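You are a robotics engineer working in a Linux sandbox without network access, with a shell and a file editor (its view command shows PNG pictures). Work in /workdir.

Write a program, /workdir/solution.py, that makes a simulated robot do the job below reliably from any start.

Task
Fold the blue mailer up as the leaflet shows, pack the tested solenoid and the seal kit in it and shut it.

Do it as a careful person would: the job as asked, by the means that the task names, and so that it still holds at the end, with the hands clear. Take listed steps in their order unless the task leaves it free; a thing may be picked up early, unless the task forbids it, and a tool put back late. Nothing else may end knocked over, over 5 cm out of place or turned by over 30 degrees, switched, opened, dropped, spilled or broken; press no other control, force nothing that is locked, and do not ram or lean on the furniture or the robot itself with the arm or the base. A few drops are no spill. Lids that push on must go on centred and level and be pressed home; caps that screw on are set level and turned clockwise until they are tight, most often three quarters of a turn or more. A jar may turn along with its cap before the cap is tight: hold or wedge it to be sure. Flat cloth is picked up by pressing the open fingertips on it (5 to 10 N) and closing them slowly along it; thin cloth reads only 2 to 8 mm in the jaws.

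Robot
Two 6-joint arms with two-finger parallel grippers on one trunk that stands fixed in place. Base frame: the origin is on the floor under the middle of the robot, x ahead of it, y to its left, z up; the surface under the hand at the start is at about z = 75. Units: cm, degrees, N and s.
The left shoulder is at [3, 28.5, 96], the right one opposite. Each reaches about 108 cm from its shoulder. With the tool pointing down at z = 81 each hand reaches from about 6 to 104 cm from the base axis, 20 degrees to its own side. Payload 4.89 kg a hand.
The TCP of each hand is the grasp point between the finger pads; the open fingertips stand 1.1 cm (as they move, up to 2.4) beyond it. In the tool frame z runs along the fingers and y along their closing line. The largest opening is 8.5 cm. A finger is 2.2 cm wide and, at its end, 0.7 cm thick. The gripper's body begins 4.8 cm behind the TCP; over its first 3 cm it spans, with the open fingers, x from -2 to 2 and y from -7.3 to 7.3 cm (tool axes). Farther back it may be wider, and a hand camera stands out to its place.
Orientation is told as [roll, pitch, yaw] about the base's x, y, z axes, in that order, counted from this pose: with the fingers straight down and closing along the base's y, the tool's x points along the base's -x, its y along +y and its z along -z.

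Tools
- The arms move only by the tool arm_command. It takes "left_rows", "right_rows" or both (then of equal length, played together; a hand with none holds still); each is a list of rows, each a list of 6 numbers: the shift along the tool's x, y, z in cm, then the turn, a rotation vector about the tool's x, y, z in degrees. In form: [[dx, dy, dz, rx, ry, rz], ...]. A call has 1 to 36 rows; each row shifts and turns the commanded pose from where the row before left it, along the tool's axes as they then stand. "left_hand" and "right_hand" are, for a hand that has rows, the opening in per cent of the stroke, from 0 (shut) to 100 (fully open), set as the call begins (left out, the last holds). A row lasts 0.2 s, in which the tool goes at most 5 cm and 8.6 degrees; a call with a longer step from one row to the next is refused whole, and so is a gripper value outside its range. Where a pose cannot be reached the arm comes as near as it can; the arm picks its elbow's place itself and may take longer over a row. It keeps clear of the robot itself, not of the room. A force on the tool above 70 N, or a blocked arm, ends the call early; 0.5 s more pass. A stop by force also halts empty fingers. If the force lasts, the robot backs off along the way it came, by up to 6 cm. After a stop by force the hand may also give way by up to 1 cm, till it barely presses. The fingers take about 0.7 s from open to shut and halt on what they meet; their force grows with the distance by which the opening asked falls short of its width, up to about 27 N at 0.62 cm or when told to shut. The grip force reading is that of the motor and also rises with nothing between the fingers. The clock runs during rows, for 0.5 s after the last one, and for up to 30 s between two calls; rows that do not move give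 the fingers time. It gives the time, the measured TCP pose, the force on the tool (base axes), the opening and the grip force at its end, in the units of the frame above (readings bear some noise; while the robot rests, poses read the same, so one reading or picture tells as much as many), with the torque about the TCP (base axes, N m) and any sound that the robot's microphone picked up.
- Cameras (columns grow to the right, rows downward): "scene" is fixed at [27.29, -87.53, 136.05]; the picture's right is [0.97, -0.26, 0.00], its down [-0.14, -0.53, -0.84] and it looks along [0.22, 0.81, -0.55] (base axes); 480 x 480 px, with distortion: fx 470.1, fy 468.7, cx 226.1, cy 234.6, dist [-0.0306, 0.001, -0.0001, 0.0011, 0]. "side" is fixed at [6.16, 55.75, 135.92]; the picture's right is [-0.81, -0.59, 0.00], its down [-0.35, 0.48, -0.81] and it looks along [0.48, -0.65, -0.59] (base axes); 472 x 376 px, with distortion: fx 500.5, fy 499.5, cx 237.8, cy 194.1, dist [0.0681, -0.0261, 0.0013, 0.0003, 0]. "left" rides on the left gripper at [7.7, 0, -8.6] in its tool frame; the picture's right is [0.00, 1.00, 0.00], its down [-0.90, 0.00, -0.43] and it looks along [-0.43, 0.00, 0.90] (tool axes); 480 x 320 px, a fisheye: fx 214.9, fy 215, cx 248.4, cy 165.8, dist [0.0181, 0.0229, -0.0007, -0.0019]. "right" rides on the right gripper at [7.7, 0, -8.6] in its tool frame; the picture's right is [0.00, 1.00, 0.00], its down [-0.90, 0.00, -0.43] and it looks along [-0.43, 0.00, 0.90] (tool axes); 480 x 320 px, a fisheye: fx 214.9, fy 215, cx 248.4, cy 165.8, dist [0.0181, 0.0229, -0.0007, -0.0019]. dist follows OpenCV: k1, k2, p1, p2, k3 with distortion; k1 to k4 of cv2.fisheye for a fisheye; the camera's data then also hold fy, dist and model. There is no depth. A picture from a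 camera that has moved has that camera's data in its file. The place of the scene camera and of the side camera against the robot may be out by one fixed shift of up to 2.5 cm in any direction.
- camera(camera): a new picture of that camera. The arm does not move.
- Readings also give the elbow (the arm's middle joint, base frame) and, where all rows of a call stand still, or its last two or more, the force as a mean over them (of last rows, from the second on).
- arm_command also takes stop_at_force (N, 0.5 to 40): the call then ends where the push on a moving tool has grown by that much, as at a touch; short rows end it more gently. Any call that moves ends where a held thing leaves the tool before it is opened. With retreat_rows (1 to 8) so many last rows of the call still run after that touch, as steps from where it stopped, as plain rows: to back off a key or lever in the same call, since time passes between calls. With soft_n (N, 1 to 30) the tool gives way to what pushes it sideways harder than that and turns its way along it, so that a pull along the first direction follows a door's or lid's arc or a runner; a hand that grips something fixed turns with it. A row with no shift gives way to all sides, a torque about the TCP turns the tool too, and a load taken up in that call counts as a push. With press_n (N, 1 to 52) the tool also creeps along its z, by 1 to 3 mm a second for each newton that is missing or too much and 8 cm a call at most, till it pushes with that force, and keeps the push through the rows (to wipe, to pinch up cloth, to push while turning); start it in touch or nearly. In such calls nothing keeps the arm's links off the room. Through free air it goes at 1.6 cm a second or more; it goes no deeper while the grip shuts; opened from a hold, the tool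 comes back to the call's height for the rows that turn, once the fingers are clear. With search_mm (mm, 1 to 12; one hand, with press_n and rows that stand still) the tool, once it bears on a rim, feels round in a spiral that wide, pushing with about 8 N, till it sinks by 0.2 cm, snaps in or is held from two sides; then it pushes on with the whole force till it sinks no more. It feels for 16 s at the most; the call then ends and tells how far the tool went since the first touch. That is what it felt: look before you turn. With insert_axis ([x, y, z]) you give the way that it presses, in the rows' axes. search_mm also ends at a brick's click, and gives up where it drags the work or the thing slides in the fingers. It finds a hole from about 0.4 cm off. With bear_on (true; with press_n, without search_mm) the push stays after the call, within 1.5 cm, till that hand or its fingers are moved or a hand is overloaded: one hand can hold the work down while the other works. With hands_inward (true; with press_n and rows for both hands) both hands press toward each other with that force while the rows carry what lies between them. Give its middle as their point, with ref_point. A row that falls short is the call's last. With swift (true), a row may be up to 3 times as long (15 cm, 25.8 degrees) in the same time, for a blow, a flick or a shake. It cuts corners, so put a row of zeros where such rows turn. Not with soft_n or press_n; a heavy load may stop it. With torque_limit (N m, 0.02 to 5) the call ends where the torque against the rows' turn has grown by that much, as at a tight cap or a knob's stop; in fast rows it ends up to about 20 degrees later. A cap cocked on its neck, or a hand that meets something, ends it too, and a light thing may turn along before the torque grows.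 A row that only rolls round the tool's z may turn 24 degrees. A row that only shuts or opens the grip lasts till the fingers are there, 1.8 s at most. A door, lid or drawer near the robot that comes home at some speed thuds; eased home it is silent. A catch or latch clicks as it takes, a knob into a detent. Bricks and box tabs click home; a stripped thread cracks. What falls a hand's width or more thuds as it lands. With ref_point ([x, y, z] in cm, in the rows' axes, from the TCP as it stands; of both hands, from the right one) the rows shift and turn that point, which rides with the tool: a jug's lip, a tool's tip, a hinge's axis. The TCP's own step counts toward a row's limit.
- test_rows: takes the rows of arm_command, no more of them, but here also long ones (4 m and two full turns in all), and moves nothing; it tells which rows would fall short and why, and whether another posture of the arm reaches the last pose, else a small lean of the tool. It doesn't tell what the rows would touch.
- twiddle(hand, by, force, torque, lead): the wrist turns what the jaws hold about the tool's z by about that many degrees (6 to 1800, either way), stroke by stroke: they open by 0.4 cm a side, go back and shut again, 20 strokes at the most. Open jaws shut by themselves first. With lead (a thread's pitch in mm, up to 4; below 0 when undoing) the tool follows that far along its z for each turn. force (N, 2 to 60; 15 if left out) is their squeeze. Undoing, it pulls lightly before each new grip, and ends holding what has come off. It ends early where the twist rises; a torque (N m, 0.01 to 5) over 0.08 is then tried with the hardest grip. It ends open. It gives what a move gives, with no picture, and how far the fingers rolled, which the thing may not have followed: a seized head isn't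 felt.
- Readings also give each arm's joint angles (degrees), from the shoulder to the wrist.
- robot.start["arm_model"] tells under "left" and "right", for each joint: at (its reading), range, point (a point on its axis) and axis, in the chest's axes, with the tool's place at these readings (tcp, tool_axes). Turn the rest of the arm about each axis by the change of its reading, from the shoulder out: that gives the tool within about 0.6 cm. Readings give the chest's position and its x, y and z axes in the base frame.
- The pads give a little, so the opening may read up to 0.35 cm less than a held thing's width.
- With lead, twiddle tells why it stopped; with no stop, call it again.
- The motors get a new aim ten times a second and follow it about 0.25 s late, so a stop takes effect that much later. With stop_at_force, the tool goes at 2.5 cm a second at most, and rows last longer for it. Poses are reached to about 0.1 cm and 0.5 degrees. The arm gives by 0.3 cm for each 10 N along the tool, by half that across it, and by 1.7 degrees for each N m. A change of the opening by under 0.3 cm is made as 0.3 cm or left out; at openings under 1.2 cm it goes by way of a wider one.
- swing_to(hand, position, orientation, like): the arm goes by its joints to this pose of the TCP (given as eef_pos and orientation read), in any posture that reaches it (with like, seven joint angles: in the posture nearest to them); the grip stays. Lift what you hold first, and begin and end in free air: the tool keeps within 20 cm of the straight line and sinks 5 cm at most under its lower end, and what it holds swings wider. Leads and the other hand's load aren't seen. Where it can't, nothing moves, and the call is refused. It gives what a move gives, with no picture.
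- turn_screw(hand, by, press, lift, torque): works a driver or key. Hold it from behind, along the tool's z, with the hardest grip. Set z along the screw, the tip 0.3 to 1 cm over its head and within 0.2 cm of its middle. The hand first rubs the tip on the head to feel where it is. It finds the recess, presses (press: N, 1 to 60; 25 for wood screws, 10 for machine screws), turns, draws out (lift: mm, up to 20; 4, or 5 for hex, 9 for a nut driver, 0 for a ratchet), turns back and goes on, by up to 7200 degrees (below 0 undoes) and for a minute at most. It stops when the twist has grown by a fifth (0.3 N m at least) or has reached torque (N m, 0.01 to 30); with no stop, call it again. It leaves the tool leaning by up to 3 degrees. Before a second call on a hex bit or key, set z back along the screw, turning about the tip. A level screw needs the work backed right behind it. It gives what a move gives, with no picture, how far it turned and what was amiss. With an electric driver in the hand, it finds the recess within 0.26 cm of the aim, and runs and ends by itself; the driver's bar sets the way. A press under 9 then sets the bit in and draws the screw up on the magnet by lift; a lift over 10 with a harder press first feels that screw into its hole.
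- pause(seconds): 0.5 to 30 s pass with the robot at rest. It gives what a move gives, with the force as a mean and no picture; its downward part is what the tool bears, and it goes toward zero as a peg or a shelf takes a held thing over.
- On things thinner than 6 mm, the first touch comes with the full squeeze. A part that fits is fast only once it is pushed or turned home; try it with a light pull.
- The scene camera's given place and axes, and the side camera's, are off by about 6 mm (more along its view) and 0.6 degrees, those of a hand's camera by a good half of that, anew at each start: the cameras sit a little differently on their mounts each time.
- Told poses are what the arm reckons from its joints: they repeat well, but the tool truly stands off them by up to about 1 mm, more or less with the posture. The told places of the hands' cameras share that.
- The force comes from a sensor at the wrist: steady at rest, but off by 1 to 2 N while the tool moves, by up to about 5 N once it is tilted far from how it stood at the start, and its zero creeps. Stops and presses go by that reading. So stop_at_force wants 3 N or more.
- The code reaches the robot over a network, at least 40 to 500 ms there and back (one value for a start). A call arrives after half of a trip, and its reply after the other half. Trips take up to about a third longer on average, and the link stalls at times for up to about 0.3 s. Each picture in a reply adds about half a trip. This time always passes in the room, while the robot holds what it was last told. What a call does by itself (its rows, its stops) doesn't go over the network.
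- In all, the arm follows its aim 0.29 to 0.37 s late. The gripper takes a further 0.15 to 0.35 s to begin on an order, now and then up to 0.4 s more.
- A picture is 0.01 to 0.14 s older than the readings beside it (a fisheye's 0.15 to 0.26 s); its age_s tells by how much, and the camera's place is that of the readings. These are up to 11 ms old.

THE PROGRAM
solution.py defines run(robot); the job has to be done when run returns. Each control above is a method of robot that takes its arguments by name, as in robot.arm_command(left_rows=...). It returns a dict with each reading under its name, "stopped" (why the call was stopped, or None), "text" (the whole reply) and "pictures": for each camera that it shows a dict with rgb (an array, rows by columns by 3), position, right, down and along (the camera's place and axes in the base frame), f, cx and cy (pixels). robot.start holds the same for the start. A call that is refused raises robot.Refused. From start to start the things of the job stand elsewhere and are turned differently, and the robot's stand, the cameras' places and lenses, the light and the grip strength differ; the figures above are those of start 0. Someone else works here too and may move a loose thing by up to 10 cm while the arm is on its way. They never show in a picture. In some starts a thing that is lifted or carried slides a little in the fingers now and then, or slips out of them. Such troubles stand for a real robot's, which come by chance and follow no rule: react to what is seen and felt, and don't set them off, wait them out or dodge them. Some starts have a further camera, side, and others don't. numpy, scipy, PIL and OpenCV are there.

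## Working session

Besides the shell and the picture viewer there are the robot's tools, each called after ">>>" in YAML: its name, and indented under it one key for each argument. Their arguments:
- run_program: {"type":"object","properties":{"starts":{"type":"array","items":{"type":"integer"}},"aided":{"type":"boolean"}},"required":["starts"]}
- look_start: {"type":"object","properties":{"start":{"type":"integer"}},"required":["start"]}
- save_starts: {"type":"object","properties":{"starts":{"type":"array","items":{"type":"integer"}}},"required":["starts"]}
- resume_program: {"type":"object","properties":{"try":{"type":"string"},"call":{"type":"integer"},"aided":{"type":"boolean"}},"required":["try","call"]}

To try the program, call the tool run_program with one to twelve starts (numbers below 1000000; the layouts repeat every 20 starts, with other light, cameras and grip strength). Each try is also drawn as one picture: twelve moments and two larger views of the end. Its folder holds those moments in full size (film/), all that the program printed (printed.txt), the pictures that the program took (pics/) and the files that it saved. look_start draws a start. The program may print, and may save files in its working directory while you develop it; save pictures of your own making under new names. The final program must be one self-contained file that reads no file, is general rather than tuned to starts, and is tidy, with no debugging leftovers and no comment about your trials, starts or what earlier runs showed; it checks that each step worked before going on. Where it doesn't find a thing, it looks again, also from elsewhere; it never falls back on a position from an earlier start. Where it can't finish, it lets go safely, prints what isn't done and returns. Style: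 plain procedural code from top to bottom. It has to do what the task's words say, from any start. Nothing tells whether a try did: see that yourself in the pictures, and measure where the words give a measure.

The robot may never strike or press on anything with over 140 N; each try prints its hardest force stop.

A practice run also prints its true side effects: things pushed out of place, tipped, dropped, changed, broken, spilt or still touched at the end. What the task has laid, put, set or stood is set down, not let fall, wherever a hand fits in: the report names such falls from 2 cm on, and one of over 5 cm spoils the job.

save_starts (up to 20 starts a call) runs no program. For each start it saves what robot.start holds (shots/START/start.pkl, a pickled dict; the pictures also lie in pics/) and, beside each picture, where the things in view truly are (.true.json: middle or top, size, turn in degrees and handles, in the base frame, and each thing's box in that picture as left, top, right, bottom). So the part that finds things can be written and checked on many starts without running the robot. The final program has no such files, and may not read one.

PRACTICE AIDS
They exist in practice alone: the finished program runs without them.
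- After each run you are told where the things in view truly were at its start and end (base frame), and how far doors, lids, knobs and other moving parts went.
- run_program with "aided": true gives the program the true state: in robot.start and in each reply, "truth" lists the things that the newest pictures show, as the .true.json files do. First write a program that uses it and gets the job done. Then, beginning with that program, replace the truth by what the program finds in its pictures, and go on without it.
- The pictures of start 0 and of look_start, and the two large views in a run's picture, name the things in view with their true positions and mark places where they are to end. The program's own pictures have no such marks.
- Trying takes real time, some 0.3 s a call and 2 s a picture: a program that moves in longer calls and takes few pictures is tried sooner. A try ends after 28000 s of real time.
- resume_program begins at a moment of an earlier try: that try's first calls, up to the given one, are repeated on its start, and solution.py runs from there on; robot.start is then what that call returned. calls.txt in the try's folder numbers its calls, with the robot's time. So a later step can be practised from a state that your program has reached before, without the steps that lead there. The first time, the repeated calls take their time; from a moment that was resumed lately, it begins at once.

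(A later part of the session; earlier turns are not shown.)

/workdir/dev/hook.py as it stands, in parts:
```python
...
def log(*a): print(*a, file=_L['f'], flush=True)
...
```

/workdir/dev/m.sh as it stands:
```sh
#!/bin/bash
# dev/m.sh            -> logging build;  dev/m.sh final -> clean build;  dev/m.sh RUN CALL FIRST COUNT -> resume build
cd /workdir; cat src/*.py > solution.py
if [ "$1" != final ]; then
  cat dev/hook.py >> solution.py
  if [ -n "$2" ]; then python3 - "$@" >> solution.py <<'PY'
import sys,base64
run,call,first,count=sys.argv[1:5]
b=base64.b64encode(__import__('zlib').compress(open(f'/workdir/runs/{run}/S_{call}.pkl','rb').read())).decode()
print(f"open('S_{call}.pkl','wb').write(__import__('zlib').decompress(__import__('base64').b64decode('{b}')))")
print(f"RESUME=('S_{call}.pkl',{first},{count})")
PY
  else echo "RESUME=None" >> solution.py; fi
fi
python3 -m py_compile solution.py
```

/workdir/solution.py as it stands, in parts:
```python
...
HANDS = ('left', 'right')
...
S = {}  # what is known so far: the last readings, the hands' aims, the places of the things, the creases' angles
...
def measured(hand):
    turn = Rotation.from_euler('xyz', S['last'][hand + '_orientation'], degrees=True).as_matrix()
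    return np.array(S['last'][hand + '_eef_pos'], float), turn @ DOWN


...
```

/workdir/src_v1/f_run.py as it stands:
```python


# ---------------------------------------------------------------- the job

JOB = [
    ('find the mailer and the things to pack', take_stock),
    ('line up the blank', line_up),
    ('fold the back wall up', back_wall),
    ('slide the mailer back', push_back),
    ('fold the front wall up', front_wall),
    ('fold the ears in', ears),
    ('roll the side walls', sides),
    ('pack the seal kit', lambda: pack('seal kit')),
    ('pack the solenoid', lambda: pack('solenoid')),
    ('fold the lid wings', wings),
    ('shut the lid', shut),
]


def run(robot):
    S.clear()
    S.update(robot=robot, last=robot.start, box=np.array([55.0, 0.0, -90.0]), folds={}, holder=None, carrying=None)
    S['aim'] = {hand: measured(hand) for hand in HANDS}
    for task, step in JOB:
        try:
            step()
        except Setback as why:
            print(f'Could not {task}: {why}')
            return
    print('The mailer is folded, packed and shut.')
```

```bash
cd /workdir && cat src/c_motion.py
```

```text
# ---------------------------------------------------------------- moving the hands

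def axes(camera, to_u=0.0, to_v=0.0):
    """Tool axes with the fingers down, the camera on that side and the wrist leaning over by these angles."""
    R = np.column_stack([camera, np.cross(-Z, camera), -Z])
    up = unit([np.tan(np.radians(to_u)), np.tan(np.radians(to_v)), 1.0])
    return R if up[2] > 0.999999 else rot(np.cross(Z, up), np.degrees(np.arccos(up[2]))) @ R


def reach(width):
    """How far the fingertips stand beyond the TCP at this opening."""
    return np.sqrt(5.7 ** 2 - (width / 2 - 0.53) ** 2) - 3.27


def at(point, R, off=TIP, place=None):
    """The pose that puts the tool's point `off` at a point of the mailer frame (or of the frame at `place`)."""
    place = S['box'] if place is None else place
    return to_base(place, np.asarray(point, float) - R @ np.asarray(off, float)), rot(Z, place[2]) @ R


def measured(hand):
    turn = Rotation.from_euler('xyz', S['last'][hand + '_orientation'], degrees=True).as_matrix()
    return np.array(S['last'][hand + '_eef_pos'], float), turn @ DOWN


def where(hand, off=TIP):
    p, R = measured(hand)
    return to_local(S['box'], p + R @ np.asarray(off, float))


def force(hand):
    return np.array(S['last'][hand + '_wrist_force']) @ rot(Z, S['box'][2])


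def opening(hand):
    return S['last'][hand + '_grip_width']


def turn_between(R0, R1):
    return Rotation.from_matrix(R0.T @ R1).as_rotvec(degrees=True)


def send(poses, widths, options):
    """One call that takes the hands through these poses, a row each. Gives the reason why it stopped, if any."""
    for hand, path in poses.items():
        pairs = zip([S['aim'][hand]] + path, path)
        options = {**options, hand + '_rows': [[float(x) for x in (*(R0.T @ (p1 - p0)), *turn_between(R0, R1))]
                                               for (p0, R0), (p1, R1) in pairs]}
        if hand in widths:
            options[hand + '_hand'] = float(np.clip(100 * widths[hand] / OPEN, 0, 100))
    S['last'], S['pics'] = S['robot'].arm_command(**options), None
    S['clicks'] += (S['last'].get('heard') or '').count('click')
    why = S['last']['stopped'] or ''
    for hand, path in poses.items():
        (p, R), (q, Q) = path[-1], measured(hand)
        load = np.array(S['last'][hand + '_wrist_force'])
        push = np.linalg.norm(load)
        if 'press_n' in options and not why:
            S['aim'][hand] = (q - Q @ (load @ Q * [0.015, 0.015, 0.03]), Q)
        elif why or push < 2 and len(path) > 1 and path[-1] is path[-2]:
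            S['aim'][hand] = (q, Q)
        else:
            S['aim'][hand] = (p, R)
        short = np.linalg.norm(q - p) > 1 + 0.04 * push or np.linalg.norm(turn_between(R, Q)) > 3.5 + 0.25 * push
        if short and not why and 'press_n' not in options and np.abs(options[hand + '_rows']).max() > 0.01:
            S['aim'][hand] = (q, Q)
            raise Setback(f'the {hand} hand could not get where it was sent')
    return why


def move(paths, step=4.0, turn=8.0, rest=1, widths=None, **options):
    """Take the hands through their poses together. True if a touch (stop_at_force) ended the move."""
    poses = {hand: [S['aim'][hand]] for hand in paths}
    for goals in zip(*paths.values()):
        legs = [(poses[hand][-1], goal) for hand, goal in zip(paths, goals)]
        count = int(max(max(np.linalg.norm(b[0] - a[0]) / step, np.linalg.norm(turn_between(a[1], b[1])) / turn)
                        for a, b in legs) + 0.999) or 1
        for hand, ((p0, R0), (p1, R1)) in zip(paths, legs):
            twist = turn_between(R0, R1)
            poses[hand] += [(p0 + (p1 - p0) * t, R0 @ Rotation.from_rotvec(twist * t, degrees=True).as_matrix())
                            for t in np.arange(1, count + 1) / count]
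    poses = {hand: path[1:] + [path[-1]] * rest for hand, path in poses.items()}
    while next(iter(poses.values())):
        why = send({hand: path[:36] for hand, path in poses.items()}, widths or {}, options)
        if 'left the tool' in why and not S.get('carrying'):
            row = re.search(r'row (\d+)', why)
            left_over = {hand: path[min(int(row.group(1)) if row else 36, len(path)) - 1:] for hand, path in poses.items()}
            return move(left_over, step, turn, 0, widths, **options)
        if 'changed by as' in why:
            return True
        if why:
            raise Setback(why)
        poses = {hand: path[36:] for hand, path in poses.items()}
    return False


def go(hand, point, R, off=TIP, width=None, place=None, **options):
    return move({hand: [at(point, R, off, place)]}, widths=None if width is None else {hand: width}, **options)


def travel(hand, point, R, off=TIP, width=None, place=None):
    """Go to a pose by way of the air straight above it."""
    p, R = at(point, R, off, place)
    start, held = S['aim'][hand]
    height = max(p[2], start[2])
    move({hand: [(np.array([*start[:2], height]), held), (np.array([*p[:2], height]), R), (p, R)]}, rest=2,
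         widths=None if width is None else {hand: width})


def shift(hand, by, **options):
    p, R = S['aim'][hand]
    return move({hand: [(p + rot(Z, S['box'][2]) @ np.asarray(by, float), R)]}, **options)


def grip(hand, width):
    shift(hand, [0, 0, 0], rest=3, widths={hand: width})
    return opening(hand)


def press(hand, direction, push, by=(0, 0, 0), rest=8, **options):
    """Push along this direction with this force, while the hand shifts `by`."""
    axis = S['aim'][hand][1].T @ rot(Z, S['box'][2]) @ direction
    shift(hand, by, step=0.12, rest=rest, press_n=push, insert_axis=[float(x) for x in axis], **options)


def feel(hand, by):
    """Creep this far, or till the hand touches something."""
    return shift(hand, by, step=0.1, rest=0, stop_at_force=4)


def approach(hand, point, R, off=TIP, place=None):
    """Go to a pose that should be in free air, and stop if it is not."""
    if go(hand, point, R, off, place=place, step=0.5, stop_at_force=9):
        raise Setback(f'something is in the way of the {hand} hand')


def rise(hand, height):
    """Lift the TCP to this height over the table: straight up, unless the arm is at full stretch."""
    p, R = S['aim'][hand]
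    arm = p[:2] - ARM_BASE[hand]
    spot = ARM_BASE[hand] + arm * min(1, (92 - height / 4) / np.linalg.norm(arm))
    move({hand: [(np.array([*spot, max(p[2], TABLE + height)]), R)]})
    S['aim'][hand] = measured(hand)


def bear(hand, push):
    """Come down on the card and keep pressing on it."""
    if not shift(hand, -1.6 * Z, step=0.15, rest=0, stop_at_force=5):
        raise Setback(f'the {hand} hand found nothing to bear on')
    press(hand, -Z, push, bear_on=True)


def hold(hand, point, R, width, push):
    """Pin a flat part of the card to the table with the fingertips."""
    down = np.sign(np.round(R.T @ -Z, 3))
    off = np.array([0, 0, reach(width)])
    lowest = off + [1.1 * down[0], (width / 2 + 0.43) * down[1], 0]
    travel(hand, [*point, 6], R, off, width)
    approach(hand, [*point, 1.0 + (R @ (off - lowest))[2]], R, off)
    bear(hand, push)


def let_go(hand):
    shift(hand, 2 * Z, step=0.4)
    rise(hand, 12)


# ---------------------------------------------------------------- looking

def snap(hand):
    return develop(hand, S['robot'].camera(camera=hand)['pictures'][hand])


def view_from(x, y, apart=19, height=33, pitch=5, yaw=0):
    """Pictures of both hand cameras, with the hands side by side over this spot."""
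    def pose(hand):
        s = SIDE[hand]
        return np.array([x, y - s * apart, TABLE + height]), rot(Z, s * yaw) @ rot(V, pitch) @ DOWN

    move({hand: [pose(hand)] for hand in HANDS}, rest=2, widths={hand: OPEN for hand in HANDS})
    return [snap(hand) for hand in HANDS]


def lift_hands():
    for hand in HANDS:
        if measured(hand)[0][2] < TABLE + 30:
            rise(hand, 30)


def survey():
    lift_hands()
    return view_from(62, 0, pitch=-3) + view_from(52, 0, pitch=25)


def look(*creases, expect=None):
    """Find the mailer again and measure these creases, which should be near `expect`. Gives their smallest angle."""
    folds = {**S['folds'], **dict.fromkeys(creases if expect else [], expect)}
    loose = list(dict.fromkeys([*creases, *(['back'] if folds['back'] > 20 else [])]))
    pics = S['pics']
    if not pics:
        lift_hands()
        pics = view_from(np.clip(S['box'][0] + 5, 48, 64), np.clip(S['box'][1], -10, 10))
    place, seen, fit = find_mailer(pics, folds, S['box'], loose)
    if fit < 0.8:
        pics = pics + survey()
        place, seen, fit = find_mailer(pics, folds, S['box'], loose)
    if fit < 0.7:
        raise Setback('the mailer does not look as it should')
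    S.update(box=place, folds=seen, pics=pics)
    return min((seen[name] for name in creases), default=None)
```

```bash
cd /workdir && cat src/e_fold.py
```

```text
# ---------------------------------------------------------------- sliding the blank

def slide(corners, places):
    """Set a fingertip of each hand in one of the blank's inner corners and take the blank through these places."""
    def pose(hand, gap, height, place=None):
        return at([*(CORNER + gap) * corners[hand], height], axes(camera[hand]), place=place)

    halfway = rot(Z, (places[0][2] + places[-1][2]) / 2)
    camera = {hand: max((U, -U), key=lambda side: halfway @ side @ [-1, -0.4 * SIDE[hand], 0]) for hand in HANDS}
    move({hand: [pose(hand, 0.75, 10)] for hand in HANDS}, widths={hand: 0 for hand in HANDS})
    floor = {}
    for hand in HANDS:
        if move({hand: [pose(hand, 0.75, 0.7)]}, step=0.5, stop_at_force=9):
            raise Setback('something lies beside the mailer')
        floor[hand] = where(hand)[2] + 0.05 if feel(hand, -1.1 * Z) else 0.0
        if floor[hand] > 0.24:
            raise Setback('a finger came down on the mailer')
    paths = {hand: [pose(hand, 0.75, floor[hand])] + [pose(hand, 0, floor[hand], place) for place in [S['box'], *places]]
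             for hand in HANDS}
    if move(paths, step=0.8, turn=3, rest=2, stop_at_force=28):
        raise Setback('the mailer is caught on something')
    S['box'] = np.array([*places[-1][:2], wrap(places[-1][2])])
    move({hand: [pose(hand, 0.5, floor[hand] + 0.1), pose(hand, 0.5, 10)] for hand in HANDS})


def lies_at(spot, within=1.0):
    return np.linalg.norm((S['box'] - spot)[:2]) < within and abs(wrap(S['box'][2] - spot[2])) < 2.5 * within


def line_up():
    """Slide and turn the flat blank till its lid points away from the robot, a quarter turn at most in a stroke."""
    for _ in range(5):
        look()
        make_room()
        look()
        if lies_at(S['spots']['back']):
            return
        places = route()
        first = places[0][2] + np.clip(places[-1][2] - places[0][2], -4, 4)
        su, sv = leftmost_corner(first)
        stroke = [place for place in places if abs(wrap(place[2] + heading(CORNER * (su, sv)) - 90)) < 73]
        slide({'left': (su, sv), 'right': (-su, -sv)}, stroke)
    raise Setback('the blank would not go into place')


# ---------------------------------------------------------------- back and front wall

def behind(hinge, out, angle, radius, R, up=Z):
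    """Pose of the shut fingertips against the outer face of a panel that stands at this angle."""
    normal = R.T @ swing(np.zeros(3), out, angle + 90, 1, up=up)
    return at(swing(hinge, out, angle, radius, -(0.15 + 1.1 * abs(normal[0]) + 0.43 * abs(normal[1])), up), R)


def find_edge(hand, edge, out):
    """Set the fingertips on the table beside a cut edge of the flat card, and creep up to it."""
    R, spot = axes(-V), edge + 1.7 * out
    go(hand, spot + 10 * Z, R, width=0)
    approach(hand, spot + 0.7 * Z, R)
    floor = where(hand)[2] + 0.05 if feel(hand, -1.1 * Z) else 0.0
    if floor > 0.26:
        raise Setback('the finger came down on the card')
    go(hand, spot + floor * Z, R, rest=2)
    if not feel(hand, -2.2 * out):
        raise Setback('the edge of the card was not found')


def pry(hand, hinge, out, length, top, push):
    """Raise a flat panel: a corner of the fingertips presses on its cut edge and goes round its crease."""
    off = np.array([1.1 * (out @ V), 0, 2.4])
    find_edge(hand, np.array([*hinge, 0]) + out * (length + 0.2), out)
    hinge = where(hand, off) - out * length
    for _ in range(7):
        if force(hand) @ out > push - 4:
            break
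        shift(hand, -0.2 * out, step=0.1, rest=2)
    for _ in range(12):
        arm = where(hand, off) - hinge
        angle = np.degrees(np.arctan2(arm[2], arm @ out))
        radial = swing(np.zeros(3), out, angle + 5, 1)
        if angle > top - 4 or force(hand) @ radial < 3:
            break
        press(hand, -radial, push, swing(np.zeros(3), out, angle + 95, 0.175 * length), rest=0)
    shift(hand, out + 0.5 * Z, step=0.3, rest=0)
    rise(hand, 10)
    if angle < top - 12:
        raise Setback('the finger slipped off the edge of the card')


def overfold(hand, hinge, out, finger):
    """Push a wall far over, so that it springs back to upright."""
    move({hand: [finger(a) for a in span(60, 142)]}, step=1)
    aim = 142
    for _ in range(6):
        arm = where(hand) - hinge
        angle = np.degrees(np.arctan2(arm[2] - 0.4, arm @ out))
        if angle > 161 or np.linalg.norm(force(hand)) > 44:
            break
        by = np.clip(164 - angle, 3, 9)
        aim += by
        if aim < 160:
            move({hand: [finger(aim)]}, step=0.3)
        else:
            shift(hand, -0.09 * by * Z, step=0.3)
    move({hand: [finger(a) for a in span(150, 75)]}, step=1)


def hold_side(hand):
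    s = SIDE[hand]
    hold(hand, (18 * s, 0), axes(s * U, 15 * s, 0), OPEN, 25)


def carry_lid_over(hand):
    """Take the tuck flap, raising it first if it lies flat, and swing it over with the lid and the back wall."""
    s, other = SIDE[hand], OTHER[hand]
    hinge = np.array([0, 5.65, 0.15])
    back, flap = max(S['folds']['back'], 0), S['folds']['flap']
    if back + flap < 28:
        hold(other, (-s, -1), axes(-V, 0, -10), OPEN, 32)
        pry(hand, (1.5 * s, 23.11), V, 5.84, 60, 17)
        flap = 32
    else:
        hold_side(other)

    def on_flap(back, slope, radius):
        return at(swing(swing(hinge, V, back, 17.46), V, slope, radius), R)

    R = axes(s * U, 0, 10)
    middle = swing(swing(hinge, V, back, 17.46), V, back + flap, 3.2)
    travel(hand, middle + 4.5 * Z, R, width=6.5)
    approach(hand, middle - 0.2 * Z, R)
    move({hand: [on_flap(back, 80, 2.3)]}, step=0.3)
    if not 0.15 < grip(hand, 0) < 0.6:
        raise Setback('the tuck flap is not between the fingers')
    move({hand: [on_flap(a, 80, 2.3) for a in span(back, 0)]}, rest=0)
    feel(hand, -2.5 * Z)
    off = R.T @ (swing(hinge, V, 0, 17.46) - where(hand, np.zeros(3)))
    if abs(where(other)[0]) < 9:
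        let_go(other)
        hold_side(other)

    def carried(angle):
        lean = 90 - np.interp(angle, [0, 70, 140], [80, 100, 125])
        return at(swing(hinge, V, angle, 17.35), axes(s * U, 0, lean), off)

    move({hand: [carried(a) for a in (*span(0, 143), *span(143, 76))]})
    if opening(hand) < 0.15:
        raise Setback('the tuck flap slipped out of the fingers')
    grip(hand, 3)
    rise(hand, 28)


def back_wall():
    """Bring the back wall up by the lid, and crease it with a finger, both with the hand that is nearer."""
    hand = 'left' if S['spots']['back'][1] > 0 else 'right'
    s, hinge = SIDE[hand], np.array([0, 5.65, 0.15])

    def finger(angle):
        return behind(hinge, V, angle, 5.6, axes(s * U, 15 * s, np.interp(angle, [70, 150], [30, 0])))

    look('back', 'flap')
    if S['folds']['back'] < 58:
        line_up()
        carry_lid_over(hand)
    else:
        hold_side(OTHER[hand])
    R = axes(s * U, 15 * s, 30)
    move({hand: [at([20 * s, 12, 25], axes(s * U)), at([19 * s, 15, 7], R), at([0, 14, 6], R), finger(60)]}, widths={hand: 0})
    overfold(hand, hinge, V, finger)
    shift(hand, 5 * V + 2 * Z, rest=0)
    shift(hand, 20 * s * U, rest=0)
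    let_go(OTHER[hand])
    S['folds'].update({f'{side} back ear': -38 for side in HANDS}, flap=5)
    if look('back', expect=92) < 78:
        raise Setback('the back wall does not stay up')


def push_back():
    """Slide the mailer away from the table's edge, so that the front wall lies on the table."""
    for _ in range(3):
        if S['box'][0] > S['spots']['front'][0] - 1.5:
            return
        slide({hand: (SIDE[hand], -1) for hand in HANDS}, [S['spots']['front']])
        look()
    raise Setback('the mailer would not go into place')


def front_wall():
    """Raise the front wall by its edge, hook a finger under it and crease it."""
    hinge = np.array([-4.5, -5.65, 0.15])

    def finger(angle):
        R = axes(-V, -22, np.interp(angle, [60, 130], [-25, -8]))
        return behind(hinge, -V, angle, np.interp(angle, [60, 140], [5.0, 5.3]), R)

    flat = look('front') < 22
    push_back()
    R = axes(-V, 20, -10)
    travel('right', [1, -5, 6] if flat else [1, -3, 12], R, width=0)
    hold('right', (1, 2.6), R, 0, 32)
    if flat:
        press('right', -Z, 32, -0.4 * V, rest=3, bear_on=True)
        pinned = where('right')
        pry('left', (-2.5, -5.65), -V, 6.45, 66, 12)
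        S['box'][:2] = to_base(S['box'], where('right') - pinned)[:2]
    R = axes(-V, -22, -25)
    move({'left': [at([-4.5, v, z], R) for v, z in ((-14, 7), (-13, 1.6), (-11.8, 1.6))] + [finger(60)]},
         step=1, widths={'left': 0})
    overfold('left', hinge, -V, finger)
    shift('left', -2.5 * V, rest=0)
    rise('left', 14)
    let_go('right')
    for hand in HANDS:
        shift(hand, 16 * SIDE[hand] * U + 4 * Z, rest=0)
    S['folds'].update({f'{hand} front ear': -36 for hand in HANDS})
    if look('front', expect=90) < 70:
        raise Setback('the front wall does not stay up')


# ---------------------------------------------------------------- ears and side walls

def release(hand):
    s = SIDE[hand]
    grip(hand, 3)
    S['holder'] = None
    shift(hand, [3.5 * s, 0, 10], rest=0)
    shift(hand, [14 * s, 0, 2])


def clasp(hand, v, z):
    """Hold the mailer by the upper edge of an upright panel, taking over from the other hand."""
    if S['holder'] == (hand, v, z):
        return
    s = SIDE[hand]
    R, spot = axes(s * U, 20 * s, 0), np.array([3.8 * s, v, z])
    rise(hand, z + 11)
    move({hand: [at(spot + [u * s, 0, 8.5], R) for u in (15, 3.1)]}, widths={hand: 5.5})
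    approach(hand, spot, R)
    if not 0.15 < grip(hand, 0) < 0.6:
        raise Setback('the card is not between the fingers')
    if S['holder']:
        release(OTHER[hand])
    S['holder'] = (hand, v, z)


def drag(hand, spot):
    """Take the mailer by its front wall and slide it to a spot."""
    s = SIDE[hand]
    clasp(hand, -5.65, 3.6)
    if not lies_at(spot, 0.8):
        S['box'] = spot.copy()
        go(hand, [3.8 * s, -5.65, 3.6], axes(s * U, 20 * s, 0), step=1, turn=2, rest=2)


def hold_front(hand):
    """Hold the mailer where the hands reach all round it; the other hand feels where its side ends."""
    s, other = SIDE[hand], OTHER[hand]
    drag(hand, S['spots']['work'])
    if S['folds'][other + ' side'] < 20:
        end = np.array([-23.33 * s, 0, 0])
        find_edge(other, end, -s * U)
        S['box'][:2] = to_base(S['box'], (where(other) - end) * U)[:2]
        shift(other, -1.5 * s * U + Z, step=0.5, rest=0)
        rise(other, 10)


def fold_in(hand, hinge, ahead, heights, inward):
    """Sweep an ear or a wing round its upright crease till it lies flat, so that it springs back to square."""
    s = SIDE[hand]

    def finger(angle):
        height = np.interp(angle, [0, 90, 150], heights)
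        R = axes(-V, s * np.interp(angle, [60, 100, 140, 172], [54, 43, 30, 20]),
                 ahead * np.interp(angle, [-10, 25, 90, 140, 172], inward))
        return behind(np.array([*hinge, height]), s * U, angle, 4.0, R, up=ahead * V)

    R, v = axes(-V, 54 * s, 0), hinge[1] - 6.1 * ahead
    move({hand: [at([22 * s, v, heights[0] + 9], R), at([12.2 * s, v, heights[0]], R)]}, widths={hand: 0})
    move({hand: [finger(a) for a in span(-10, 172, 8)]}, step=1, rest=2)
    move({hand: [finger(a) for a in span(172, 75, 8)]}, step=1)
    shift(hand, 11 * s * U + 9 * Z)


def ears():
    look()
    for hand in HANDS:
        hold_front(OTHER[hand])
        fold_in(hand, (9 * SIDE[hand], 5.68), -1, (2.4, 1.7, 1.1), (0, 8, 8, 14, 19))
        fold_in(hand, (9 * SIDE[hand], -5.68), 1, (2.4, 1.7, 1.1), (0, 0, 0, 2, 10))
    release('left')
    S['folds']['front'] = 90
    if look(*EARS, expect=90) < 0:
        raise Setback('an ear still stands out')
    S['folds'].update(dict.fromkeys(EARS, 90))


def square_back(hand):
    """Set the back wall all but upright by a wing of the lid, and sweep that wing back a little.

    Farther back the ears would stand too high for the side walls; farther in the wing would catch them.
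    """
    s = SIDE[hand]

    def on_wing(back, sweep, away=(0, 0, 0)):
        crease = np.array([8.23 * s, 5.65 + 12.35 * np.tan(np.radians(90 - back)), 12.5])
        return at(swing(crease, s * U, sweep, 3.3, up=V) + away, rot(Z, sweep * s) @ axes(s * U, 20 * s, 0))

    back = np.clip(S['folds']['back'], 62, 88.4)
    rise(hand, 20)
    move({hand: [on_wing(back, 0, [u * s, 0, 6]) for u in (12, 2.2)]}, widths={hand: 6.5})
    if move({hand: [on_wing(back, 0)]}, step=0.5, stop_at_force=9) or not 0.15 < grip(hand, 0) < 0.6:
        raise Setback("the lid's wing is not between the fingers")
    move({hand: [on_wing(88.4, 18)]}, step=0.4, turn=3, rest=2)
    S['folds']['back'] = 88.4
    grip(hand, 3.5)
    shift(hand, [12 * s, 1.5, 3])


def raise_side(hand, hinge, width):
    """Tip the mailer to get a finger under a flat side, lift it, and bend its top and inner wall inward."""
    other, s = OTHER[hand], SIDE[hand]
    out, level = s * U, S['aim'][other]

    def tilted(angle):
        pivot, Q = to_base(S['box'], -9.33 * out), rot(rot(Z, S['box'][2]) @ (-s * V), angle)
        return pivot + Q @ (level[0] - pivot), Q @ level[1]

    def finger(wall, top, flap, lean, gap=0.0):
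        knee = swing(swing(hinge, out, wall, 6.5), out, wall + top, 0.67)
        return at(swing(knee, out, wall + top + flap, 3.2, -0.15), axes(-V, lean * s, 0),
                  (0, s * (gap / 2 + 0.35), reach(gap)))

    R, pad = axes(-V, 55 * s, 0), (0, 1.05 * s, -0.2)
    go(hand, [28 * s, hinge[1], 12], R, width=0)
    approach(hand, [26.5 * s, hinge[1], 3.6], R, pad)
    move({other: [tilted(4), tilted(9)]}, step=0.6)
    go(hand, [22.1 * s, hinge[1], 3.6], R, pad, step=1)
    move({other: [tilted(4), level]}, step=0.6)
    move({hand: [at(swing(hinge, out, a, 13.3), R, pad) for a in span(16, 52)]}, step=1)

    stages = np.array([(55, 8, 8, 50), (90, 10, 8, 35), (90, 50, 8, 20), (90, 85, 8, 0)], float)
    move({hand: [finger(*x) for i in (0, 1) for x in np.linspace(stages[i], stages[i + 1], 8)]}, step=1)
    for gap in (1.5, 3, width):
        move({hand: [finger(*stages[2], gap)]}, step=0.5, widths={hand: gap})
    move({hand: [finger(*x, width) for x in np.linspace(stages[2], stages[3], 6)[1:]]}, step=1)


def straddle_side(hand, hinge, width):
    """Stand up a side that is bent but not locked with one finger, and bring the other over its top."""
    s = SIDE[hand]

    def finger(angle, radius, lean=55):
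        return at(swing(hinge, s * U, angle, radius, -0.22), axes(-V, lean * s, 0), (0, -s * width / 2, reach(width)))

    move({hand: [finger(35, 21), finger(11, 17)]}, widths={hand: width})
    move({hand: [finger(a, 5.9) for a in span(30, 90)] + [finger(90, 5.9, lean) for lean in span(55, 0)]}, step=0.8)


def side_wall(hand):
    """Raise a side over its ears, roll its top and its inner wall down inside, and press the tabs home."""
    s, width = SIDE[hand], 4.4
    out, front = s * U, -1.6 * V
    hinge = front + 9.33 * out + 0.15 * Z
    hold_front(OTHER[hand])
    square_back(hand)
    clicks = S.setdefault((hand, 'clicks'), S['clicks'])
    if S['folds'][hand + ' side'] < 35:
        raise_side(hand, hinge, width)
    else:
        straddle_side(hand, hinge, width)
    R = axes(-V)
    move({hand: [at(front + (9.55 - width / 2) * out + z * Z, R, (0, 0, reach(width))) for z in (5.5, 3.0)]}, step=0.4)
    R = axes(-V, -6 * s, 0)
    for width in (3.4, 2.6, 2.0, 1.1):
        go(hand, front + 9.52 * out + 5.6 * Z, R, (0, -s * max(width, 1.3) / 2, reach(width) - 3.75), width, step=0.5, rest=3)
    shift(hand, -0.6 * Z, step=0.15)
    if S['clicks'] == clicks:
        shift(hand, 0.6 * Z, step=0.15)
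        grip(hand, 0)
    pinched = opening(hand)
    grip(hand, 3)
    rise(hand, 12)
    if not 0.6 < pinched < 2.2:
        raise Setback(f'the {hand} side wall did not close over its ears')

    R = axes(-V, 0, -15)
    go(hand, 8.85 * out + 11 * Z, R, width=0)
    approach(hand, 8.85 * out + 7.9 * Z, R)
    if not feel(hand, -1.5 * Z):
        raise Setback(f'the {hand} side wall does not stay up')
    press(hand, -Z, 32, rest=10)
    let_go(hand)
    shift(hand, 12 * out + 4 * Z)
    if S['clicks'] == clicks:
        raise Setback(f'the tabs of the {hand} side wall did not click home')
    S['locked'].append(hand)


def sides():
    look(*SIDES)
    for hand in HANDS[::-1]:
        if hand not in S['locked']:
            side_wall(hand)
    if S['holder']:
        release(S['holder'][0])
    if look(*SIDES, expect=90) < 78:
        raise Setback('a side wall does not stay up')
    S['folds'].update(dict.fromkeys(SIDES, 90))


# ---------------------------------------------------------------- packing and shutting

def packed(name):
    look()
    return find_thing(S['pics'], name, S['box'], (7, 3.5))[0] > THINGS[name]['like_in_box']


def carry_to(hand, name, u, v, height):
    carry(hand, name, to_base(S['box'], [u, v, 0]), height, S['box'][2])


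def pack(name):
    """Carry a thing round the mailer to its side, where the way in is clear of the upright lid, and set it inside."""
    if packed(name):
        return
    hand = pick(name)
    u, v, _ = where(hand)
    s = np.sign(u)
    if abs(u) < 26:
        carry(hand, name, to_base(S['box'], [27 * s, v, 0]), HIGH if abs(u) < 10 and abs(v) < 6 else LOW)
        carry_to(hand, name, 27 * s, v, LOW)
    carry_to(hand, name, 22 * s, -0.5, LOW)
    carry_to(hand, name, *THINGS[name]['slot'], HIGH)
    set_down(hand, name, 0.3)
    shift(hand, 22 * SIDE[hand] * U)
    if not packed(name):
        raise Setback(f'the {name} is not to be seen in the mailer')


def wings():
    look()
    if not lies_at(S['spots']['work'], 2.5):
        drag('left', S['spots']['work'])
        release('left')
        look()
    for hand in HANDS[::-1]:
        clasp(OTHER[hand], 5.7, 21.0)
        fold_in(hand, (8.23 * SIDE[hand], 5.7), -1, (13, 13, 13), (0, 8, 12, 20, 25))
    release('right')
    if look(*WINGS, expect=90) < 65:
        raise Setback('a wing of the lid still stands out')


def shut():
    """Crease the tuck flap, then take flap and lid between the fingers and steer the flap in behind the front wall."""
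    hinge, width = np.array([0, 5.65, 6.65]), 4.5

    def knee(lid, u):
        return swing(hinge + u * U, V, 90 + lid, 10.96)

    def bent(lid, flap, off=0.0):
        point = swing(knee(lid, 3.8), V, 90 + lid + flap, 3.4)
        return at(point, rot(U, min(lid + flap, 73)) @ axes(U, 20, 0), TIP + off * Z)

    def on_flap(lid, flap, radius, lean):
        point = swing(knee(lid, 2), V, 90 + lid + flap, radius, -0.2)
        return at(point, axes(U, 0, -lean), (0, width / 2, reach(width)))

    def on_lid(lid, lean):
        point = swing(hinge + 2 * U, V, 90 + lid, 6.85, -0.15)
        return at(point, axes(U, 0, -lean), (0, -width / 2, reach(width)))

    def through(pose, stages):
        move({'right': [pose(*x) for a, b in zip(stages, stages[1:]) for x in np.linspace(a, b, 8)]}, step=1)

    def tuck(lid, flap):
        move({'right': [bent(0, 0, 9), bent(lid, flap, 5)]}, widths={'right': 5.5})
        if move({'right': [bent(lid, flap)]}, step=0.5, stop_at_force=9) or not 0.15 < grip('right', 0) < 0.6:
            raise Setback('the tuck flap is not between the fingers')
        R, off, rim = axes(-U, -22, 0), (-0.5, 0, reach(7)), np.array([-9.48, 0, 6.85])
        go('left', rim + [-10, 0, 8], R, off, 7)
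        approach('left', rim + 0.9 * Z, R, off)
        bear('left', 25)
        through(bent, [(lid, flap), (-12, 85), (0, 42)])
        grip('right', width)
        shift('right', [2, -4, 5])
        go('right', [2, 7, 28], axes(U))
        through(on_flap, [(0, 20, 5.3, 0), (3, 70, 5.0, 0), (3, 112, 4.4, 0), (30, 118, 4.4, 0), (54, 120, 3.9, 10),
                          (62, 118, 3.6, 16), (70, 112, 3.2, 22)])

    look('lid', 'flap')
    if S['folds']['lid'] + S['folds']['flap'] < 25:
        tuck(0, 0)
    elif S['folds']['lid'] < 65:
        tuck(S['folds']['lid'], S['folds']['flap'])
    else:
        go('right', [2, 0, 22], axes(U), width=width)
    through(on_lid, [(70, 22), (76, 0), (88, -15), (93, -15)])
    rise('right', 16)
    let_go('left')
    look('lid', 'flap', expect=90)
    masks = [blue_card(pic) for pic in S['pics']]
    if overlap(S['pics'], masks, S['box'], card({**S['folds'], 'lid': 90, 'flap': 90})) < 0.93:
        raise Setback('the lid does not stay shut with its flap inside')
```

```bash
cd /workdir && cat src/f_run.py; sed -n 30,50p runs/087_start337/calls.txt | cut -c1-400; cat runs/087_start337/printed.txt
```

```text
# ---------------------------------------------------------------- the job

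def withdraw(hand):
    """Set down or let go what a hand has, and draw it back along its fingers."""
    S['aim'][hand] = measured(hand)
    if S['carrying'] and S['carrying'][0] == hand:
        name = S['carrying'][1]
        if holds(hand, name):
            if S['folds']['front'] > 45 and abs(where(hand)[0]) < 18:
                carry_to(hand, name, 24 * SIDE[hand], -0.5, HIGH)
            set_down(hand, name, 0)
        else:
            note_place(hand, name)
            S['fallen'].append(name)
    if S['aim'][hand][0][2] < TABLE + 31:
        if opening(hand) > 0.15:
            grip(hand, opening(hand) + 2)
        with suppress(Setback):
            shift(hand, -10 * rot(Z, -S['box'][2]) @ S['aim'][hand][1][:, 2], step=1, stop_at_force=25)
        rise(hand, 34)
    S['last'] = S['robot'].swing_to(hand=hand, position=[56, -26 * SIDE[hand], TABLE + 36], orientation=[0, 0, 0],
                                    like=S['robot'].start[hand + '_joint angles'])
    S['aim'][hand], S['pics'] = measured(hand), None


def back_off():
    """Get both hands clear, the one that holds the mailer last."""
    holder, S['holder'] = S['holder'] or ['right'], None
    for hand in (OTHER[holder[0]], holder[0]):
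        try:
            withdraw(hand)
        except (Setback, S['robot'].Refused) as why:
            print(f'The {hand} hand did not come clear: {why}')


JOB = [
    ('find the mailer and the things to pack', take_stock),
    ('line up the blank', line_up),
    ('fold the back wall up', back_wall),
    ('fold the front wall up', front_wall),
    ('fold the ears in', ears),
    ('roll the side walls', sides),
    ('pack the solenoid', lambda: pack('solenoid')),
    ('pack the seal kit', lambda: pack('seal kit')),
    ("fold the lid's wings", wings),
    ('shut the lid', shut),
]


def run(robot):
    S.clear()
    S.update(robot=robot, last=robot.start, box=np.zeros(3), folds=dict(FLAT),
             pics=None, holder=None, carrying=None, clicks=0, locked=[], fallen=[])
    S['aim'] = {hand: measured(hand) for hand in HANDS}
    for index, (task, step) in enumerate(JOB):
        for _ in range(6):
            try:
                step()
                break
            except (Setback, robot.Refused) as why:
                print(f'Setback on the way to {task}: {why}')
                back_off()
        else:
            print('Not done: ' + '; '.join(task for task, _ in JOB[index:]))
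            return
    print('The mailer is folded, packed and shut.')
30 55.9 s arm_command
31 57.4 s arm_command
32 59.2 s arm_command
33 61.1 s arm_command
34 61.1 s camera
35 61.2 s camera
36 64.0 s arm_command
37 68.9 s arm_command
38 71.2 s arm_command
39 75.9 s arm_command
40 78.2 s arm_command
41 87.3 s arm_command
42 94.3 s arm_command
43 99.1 s arm_command
44 101.2 s arm_command
45 103.5 s swing_to
46 108.4 s arm_command
47 110.4 s arm_command
48 111.9 s swing_to
49 114.8 s arm_command
50 114.9 s camera
Setback on the way to line up the blank: stopped in row 28 (right hand): the force on the tool passed its limit at 70 N (the readings are from after the stop); the commanded pose is now the measured one
Setback on the way to pack the solenoid: stopped in row 6 (left hand): the held thing left the tool; the commanded pose is now the measured one
The mailer is folded, packed and shut.
```

```bash
cd /workdir && cat runs/088_start337/printed.txt; ls runs/088_start337 runs/087_start337; cat dev/hook.py; cat dev/x.sh; cat dev/x.py
```

```text
t: 94.3
left_eef_pos: [55.66, 2.19, 77.73]
left_orientation: [0.2, 0.0, 11.2]
left_wrist_force: [0.6, 0.3, -0.3]
left_moment: [-0.03, 0.03, 0.01]
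left_grip_width: 0.0
left_finger_force: 36.4
left_joint angles: [26.6, 36.3, 0.0, 100.0, 136.2, 90.1, 37.8]
left_elbow: [28.21, 30.11, 130.31]
right_eef_pos: [28.1, -16.2, 77.67]
right_orientation: [0.0, 0.0, 11.3]
right_wrist_force: [-1.1, -0.9, 2.3]
right_moment: [0.13, -0.02, -0.01]
right_grip_width: 0.0
right_finger_force: 35.1
right_joint angles: [26.2, 8.2, 0.0, 149.1, 157.3, 90.0, 14.9]
right_elbow: [11.21, -38.69, 138.1]
left joints allow a turn about the tool's z of: [210.0, -130.0]
right joints allow a turn about the tool's z of: [160.0, -190.0]
chest position: [0.03, 0.0, 96.0]
chest axes: [[1.0, 0.0, -0.0001], [0.0, 1.0, 0.0001], [0.0001, -0.0001, 1.0]]
stops so far: 1, the hardest at 70 N
stopped in row 28 (right hand): the force on the tool passed its limit at 70 N (the readings are from after the stop); the commanded pose is now the measured one
runs/087_start337:
calls.txt
film
film.png
pics
printed.txt
solution.py

runs/088_start337:
calls.txt
film
film.png
pics
printed.txt
solution.py


# ---- development hooks
import sys as _sys, pickle as _pickle
np.set_printoptions(precision=2, suppress=True, linewidth=200)
_L = {'n': 0, 'seen': {}, 'T': {}}
def log(*a): print(*a, file=_L['f'], flush=True)
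def _short(n): return ''.join(w[0] for w in n.split()).upper() if n != 'lid' else 'LID'
def _things(r):
    t = r.get('truth') or []
    if isinstance(t, dict): t = t.get('things', t)
    return {x['name'].replace('blue mailer ', ''): x for x in t}
class _Proxy:
    def __init__(self, robot): self.r = robot; self.start = robot.start; self.Refused = robot.Refused
    def __getattr__(self, name):
        def call(**kw):
            r = getattr(self.r, name)(**kw); _L['n'] += 1
            f = _sys._getframe(1); names = []
            while f and f.f_code.co_name not in ('run', '_run'):
                if f.f_code.co_name not in ('f', 'send', 'move', '<lambda>', '<listcomp>', 'shift', 'go'): names.append(f.f_code.co_name)
                f = f.f_back
            s = f"#{_L['n']} {'.'.join(names[::-1])}"
            old, S['last'] = S['last'], r
            for h in HANDS:
                if h + '_rows' in kw:
                    s += f" | {h[0]} " + ','.join('%.1f' % x for x in where(h)) + ' F' + ','.join('%.0f' % x for x in force(h)) + (f" w{opening(h)}" if 0.05 < opening(h) < 8.3 else '')
                elif name == 'arm_command' and np.linalg.norm(force(h)) > (40 if not r.get('stopped') or 'changed by as' in r['stopped'] or 'held thing' in r['stopped'] else 0) or _L.get('both') and name == 'arm_command':
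                    s += f" | ({h[0]} " + ','.join('%.1f' % x for x in where(h)) + ' F' + ','.join('%.0f' % x for x in force(h)) + ')'
            S['last'] = old
            if r.get('stopped'): s += ' touch' if 'changed by as' in r['stopped'] else ' !!STOP ' + r['stopped'][:75]
            if r.get('heard'): s += ' !!HEARD ' + r['heard']
            T = _things(r); _L['T'].update(T); seen = _L['seen']; t = ''
            for n in sorted(T):
                if 'now' in T[n] and abs(T[n]['now'] - seen.get(n, 0)) >= 2.5:
                    seen[n] = T[n]['now']; t += f" {_short(n)}={T[n]['now']:.0f}"
            for n, tag in (('blue mailer', 'box'), ('seal kit', 'kit'), ('tested solenoid', 'sol')):
                if n in T:
                    m = T[n]; b = np.array([*m['centre'], m['yaw'] / 5])
                    if np.abs(b - seen.get(n, 0)).max() > 0.25:
                        seen[n] = b; t += f" {tag}{m['centre']}{m['yaw']:.0f}".replace(', ', ',') + (f"t{m['tilt']}" if m.get('tilt') else '')
            log(s + (' ||' + t if t else ''))
            return r
        return call
def _err(p):
    m = _L['T'].get('blue mailer')
    return None if not m else np.array([p[0] - m['centre'][0], p[1] - m['centre'][1], wrap(p[2] - m['yaw'])])
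_find_mailer, _find_thing, _calibrate, _lay_out, _run = find_mailer, find_thing, calibrate, lay_out, run
def find_mailer(pics, folds, *a, **k):
    r = _find_mailer(pics, folds, *a, **k)
    log('  @@ mailer', r[0], 'err', _err(r[0]), 'mech', _err(S['box']), ' '.join(f'{_short(k).lower()}{r[1][k]:.0f}' for k in (a[1] if len(a) > 1 else ())), *['%.3f' % x for x in r[2:]]); return r
def find_thing(pics, name, *a, **k):
    r = _find_thing(pics, name, *a, **k); log('  @@', name, '%.2f' % r[0], r[1]); return r
def calibrate(*a):
    r = _calibrate(*a); log('  @@ cal err', _err(r[1]), S['left', 'mount'], S['right', 'mount']); return r
def lay_out(pics):
    _lay_out(pics); log('  @@ spots', S['spots'])
    cv2.imwrite('map.png', np.dstack([S['bare'] * 120, needed_room() * 120, (footprint('solenoid', 0) | footprint('seal kit', 0)) * 255]).astype(np.uint8)[::-1, ::-1])
_hold_front = hold_front
def hold_front(hand):
    _hold_front(hand); log('  @@ felt', _err(S['box']))
def _wrapped(task, step):
    def f():
        log('==', task, _L['n'])
        _pickle.dump({k: v for k, v in S.items() if k not in ('robot', 'last', 'pics')}, open(f"S_{_L['n']}.pkl", 'wb'))
        try: step()
        except Setback as e: log('  !!SETBACK', e); raise
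    return f
JOB = [(t, _wrapped(t, s)) for t, s in JOB]
def run(robot):
    _L['f'] = open('log.txt', 'w'); _L['T'].update(_things(robot.start))
    if RESUME:
        global JOB
        path, first, count = RESUME
        _L['n'] = int(re.search(r'S_(\d+)', path).group(1)); JOB = JOB[first:first + count]
        keep = _pickle.load(open(path, 'rb'))
        class D(dict):
            def clear(self): pass
            def update(self, **k): dict.update(self, **k); dict.update(self, keep); keep.clear()
        globals()['S'] = D()
    _run(_Proxy(robot))
#!/bin/bash
# dev/x.sh RUN PKLCALL CALL  (experiment in dev/x.py, function x)
cd /workdir; dev/m.sh $1 $2 0 1
cat dev/x.py >> solution.py
cat >> solution.py <<P

def _x():
    _L['n'] = $3; S['aim'] = {h: measured(h) for h in HANDS}; x()
JOB = [('x', _wrapped('x', _x))]
P
python3 -m py_compile solution.py
def x():
    look()
    for n, t in sorted(_L['T'].items()):
        if 'left' in n: log(n, t.get('centre'), t.get('now'))
    out = -U; hand = 'left'
    R = axes(-V, 0, -15)
    for u, v in ((8.8, 0), (8.6, 3), (8.6, -3)):
        go(hand, u * out + 11 * Z + v * V, R, width=0)
        approach(hand, u * out + 7.9 * Z + v * V, R)
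        feel(hand, -1.5 * Z)
        press(hand, -Z, 32, rest=10)
        let_go(hand)
        snap(hand)
        for n, t in sorted(_L['T'].items()):
            if 'left' in n and 'wall' in n: log(n, t.get('centre'), t.get('now'))
```

```bash
cd /workdir && dev/m.sh && cat >> solution.py <<'P'

_move = move
def move(paths, step=4.0, turn=8.0, rest=1, widths=None, **options):
    if options.get('stop_at_force') != 28:
        return _move(paths, step, turn, rest, widths, **options)
    n = len(paths['left'])
    for i in range(0, n, 3):
        if _move({h: p[i:i + 3] for h, p in paths.items()}, step, turn, 0, widths, **options):
            return True
        log('    abs', *[(np.round(measured(h)[0], 2), S['last'][h + '_wrist_force'], np.round(S['aim'][h][0], 2)) for h in HANDS])
    return False
JOB = JOB[:2]
P
python3 -m py_compile solution.py
```

```text
(no output)
```

>>> run_program:
  starts: [337]
  aided: true

```text
start 337: the program ran to its end; ended at 221 s after 114 calls; force stops 0; side effects: none; picture: runs/089_start337/film.png
truly, at the start (base frame, cm): blue mailer middle [56.6, -12.9, 75.1], turned 68.0 degrees; tested solenoid middle [43.9, 19.9, 76.2], turned -11.0 degrees; blue mailer inside top [56.2, -12.8, 75.3], turned 68.0 degrees; seal kit middle [33.1, -44.6, 75.9], turned 66.0 degrees; blue mailer right inner wall middle [63.9, 5.4, 75.1], turned to 0.0 degrees (shut 90.0, open 0.0); blue mailer right wall top middle [62.6, 2.1, 75.1], turned to 0.0 degrees (shut 90.0, open 0.0); blue mailer right outer wall middle [61.2, -1.2, 75.1], turned to -0.0 degrees (shut 90.0, open 0.0); blue mailer right front ear middle [69.0, -5.5, 75.1], turned to -0.0 degrees (shut 90.0, open 0.0); blue mailer right back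 ear middle [52.7, 1.0, 75.1], turned to 0.0 degrees (shut 90.0, open 0.0); leaflet middle [82.8, -15.9, 88.3], turned -94.0 degrees; blue mailer front wall middle [64.8, -16.2, 75.1], turned to 0.0 degrees (shut 90.0, open 0.0); blue mailer right lid wing middle [44.1, 3.5, 75.1], turned to 0.0 degrees (shut 90.0, open 0.0); blue mailer back wall middle [48.3, -9.6, 75.1], turned to -0.0 degrees (shut 90.0, open 0.0); red spool middle [43.5, -55.1, 77.6], turned -90.0 degrees; gold spool middle [43.5, -59.7, 77.5], turned -90.0 degrees; blue mailer left front ear middle [60.5, -26.8, 75.1], turned to -0.0 degrees (shut 90.0, open 0.0)
truly, at the end (base frame, cm): blue mailer middle [34.9, -6.9, 75.2], turned -90.0 degrees; tested solenoid middle [67.9, 19.6, 76.2], turned 90.0 degrees; blue mailer inside top [35.3, -6.9, 75.3], turned -90.0 degrees; seal kit middle [33.1, -44.6, 75.9], turned 66.0 degrees; blue mailer right back ear middle [43.7, -18.4, 75.2], turned to 0.7 degrees (shut 90.0, open 0.0); blue mailer left back ear middle [43.6, 4.6, 75.2], turned to 0.0 degrees (shut 90.0, open 0.0); blue mailer right lid wing middle [52.6, -17.5, 75.2], turned to 0.2 degrees (shut 90.0, open 0.0); blue mailer left lid wing middle [52.5, 3.7, 75.2], turned to 0.0 degrees (shut 90.0, open 0.0); blue mailer right inner wall middle [34.9, -26.6, 75.2], turned to 0.1 degrees (shut 90.0, open 0.0); blue mailer right wall top middle [34.9, -23.1, 75.2], turned to 0.4 degrees (shut 90.0, open 0.0); blue mailer left inner wall middle [34.8, 12.8, 75.2], turned to 0.0 degrees (shut 90.0, open 0.0); blue mailer left wall top middle [34.8, 9.3, 75.2], turned to 0.2 degrees (shut 90.0, open 0.0); blue mailer right outer wall middle [34.9, -19.5, 75.2], turned to 0.0 degrees (shut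 90.0, open 0.0); blue mailer left outer wall middle [34.9, 5.7, 75.1], turned to -0.0 degrees (shut 90.0, open 0.0); blue mailer back wall middle [43.8, -6.9, 75.1], turned to -0.0 degrees (shut 90.0, open 0.0); blue mailer lid middle [52.5, -6.9, 75.1], turned to 0.0 degrees (shut 90.0, open 0.0)
truly, parts that move: blue mailer right inner wall turns from 90 (shut) to 0 (open) degrees: 0 at the start, 0 to 0.1 on the way, 0.1 at the end; blue mailer right wall top turns from 90 (shut) to 0 (open) degrees: 0 at the start, 0 to 0.4 on the way, 0.4 at the end; blue mailer right outer wall turns from 90 (shut) to 0 (open) degrees: -0 at the start, -0 to 0.1 on the way, 0 at the end; blue mailer right front ear turns from 90 (shut) to 0 (open) degrees: -0 at the start, -0 to 0.3 on the way, 0 at the end; blue mailer right back ear turns from 90 (shut) to 0 (open) degrees: 0 at the start, 0 to 0.8 on the way, 0.7 at the end; blue mailer front wall turns from 90 (shut) to 0 (open) degrees: 0 at the start, 0 to 0.1 on the way, 0 at the end; blue mailer right lid wing turns from 90 (shut) to 0 (open) degrees: 0 at the start, 0 to 0.2 on the way, 0.2 at the end; blue mailer back wall turns from 90 (shut) to 0 (open) degrees: -0 at the start, -0 to -0 on the way, -0 at the end
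Setback on the way to line up the blank: the mailer is caught on something
The mailer is folded, packed and shut.
```

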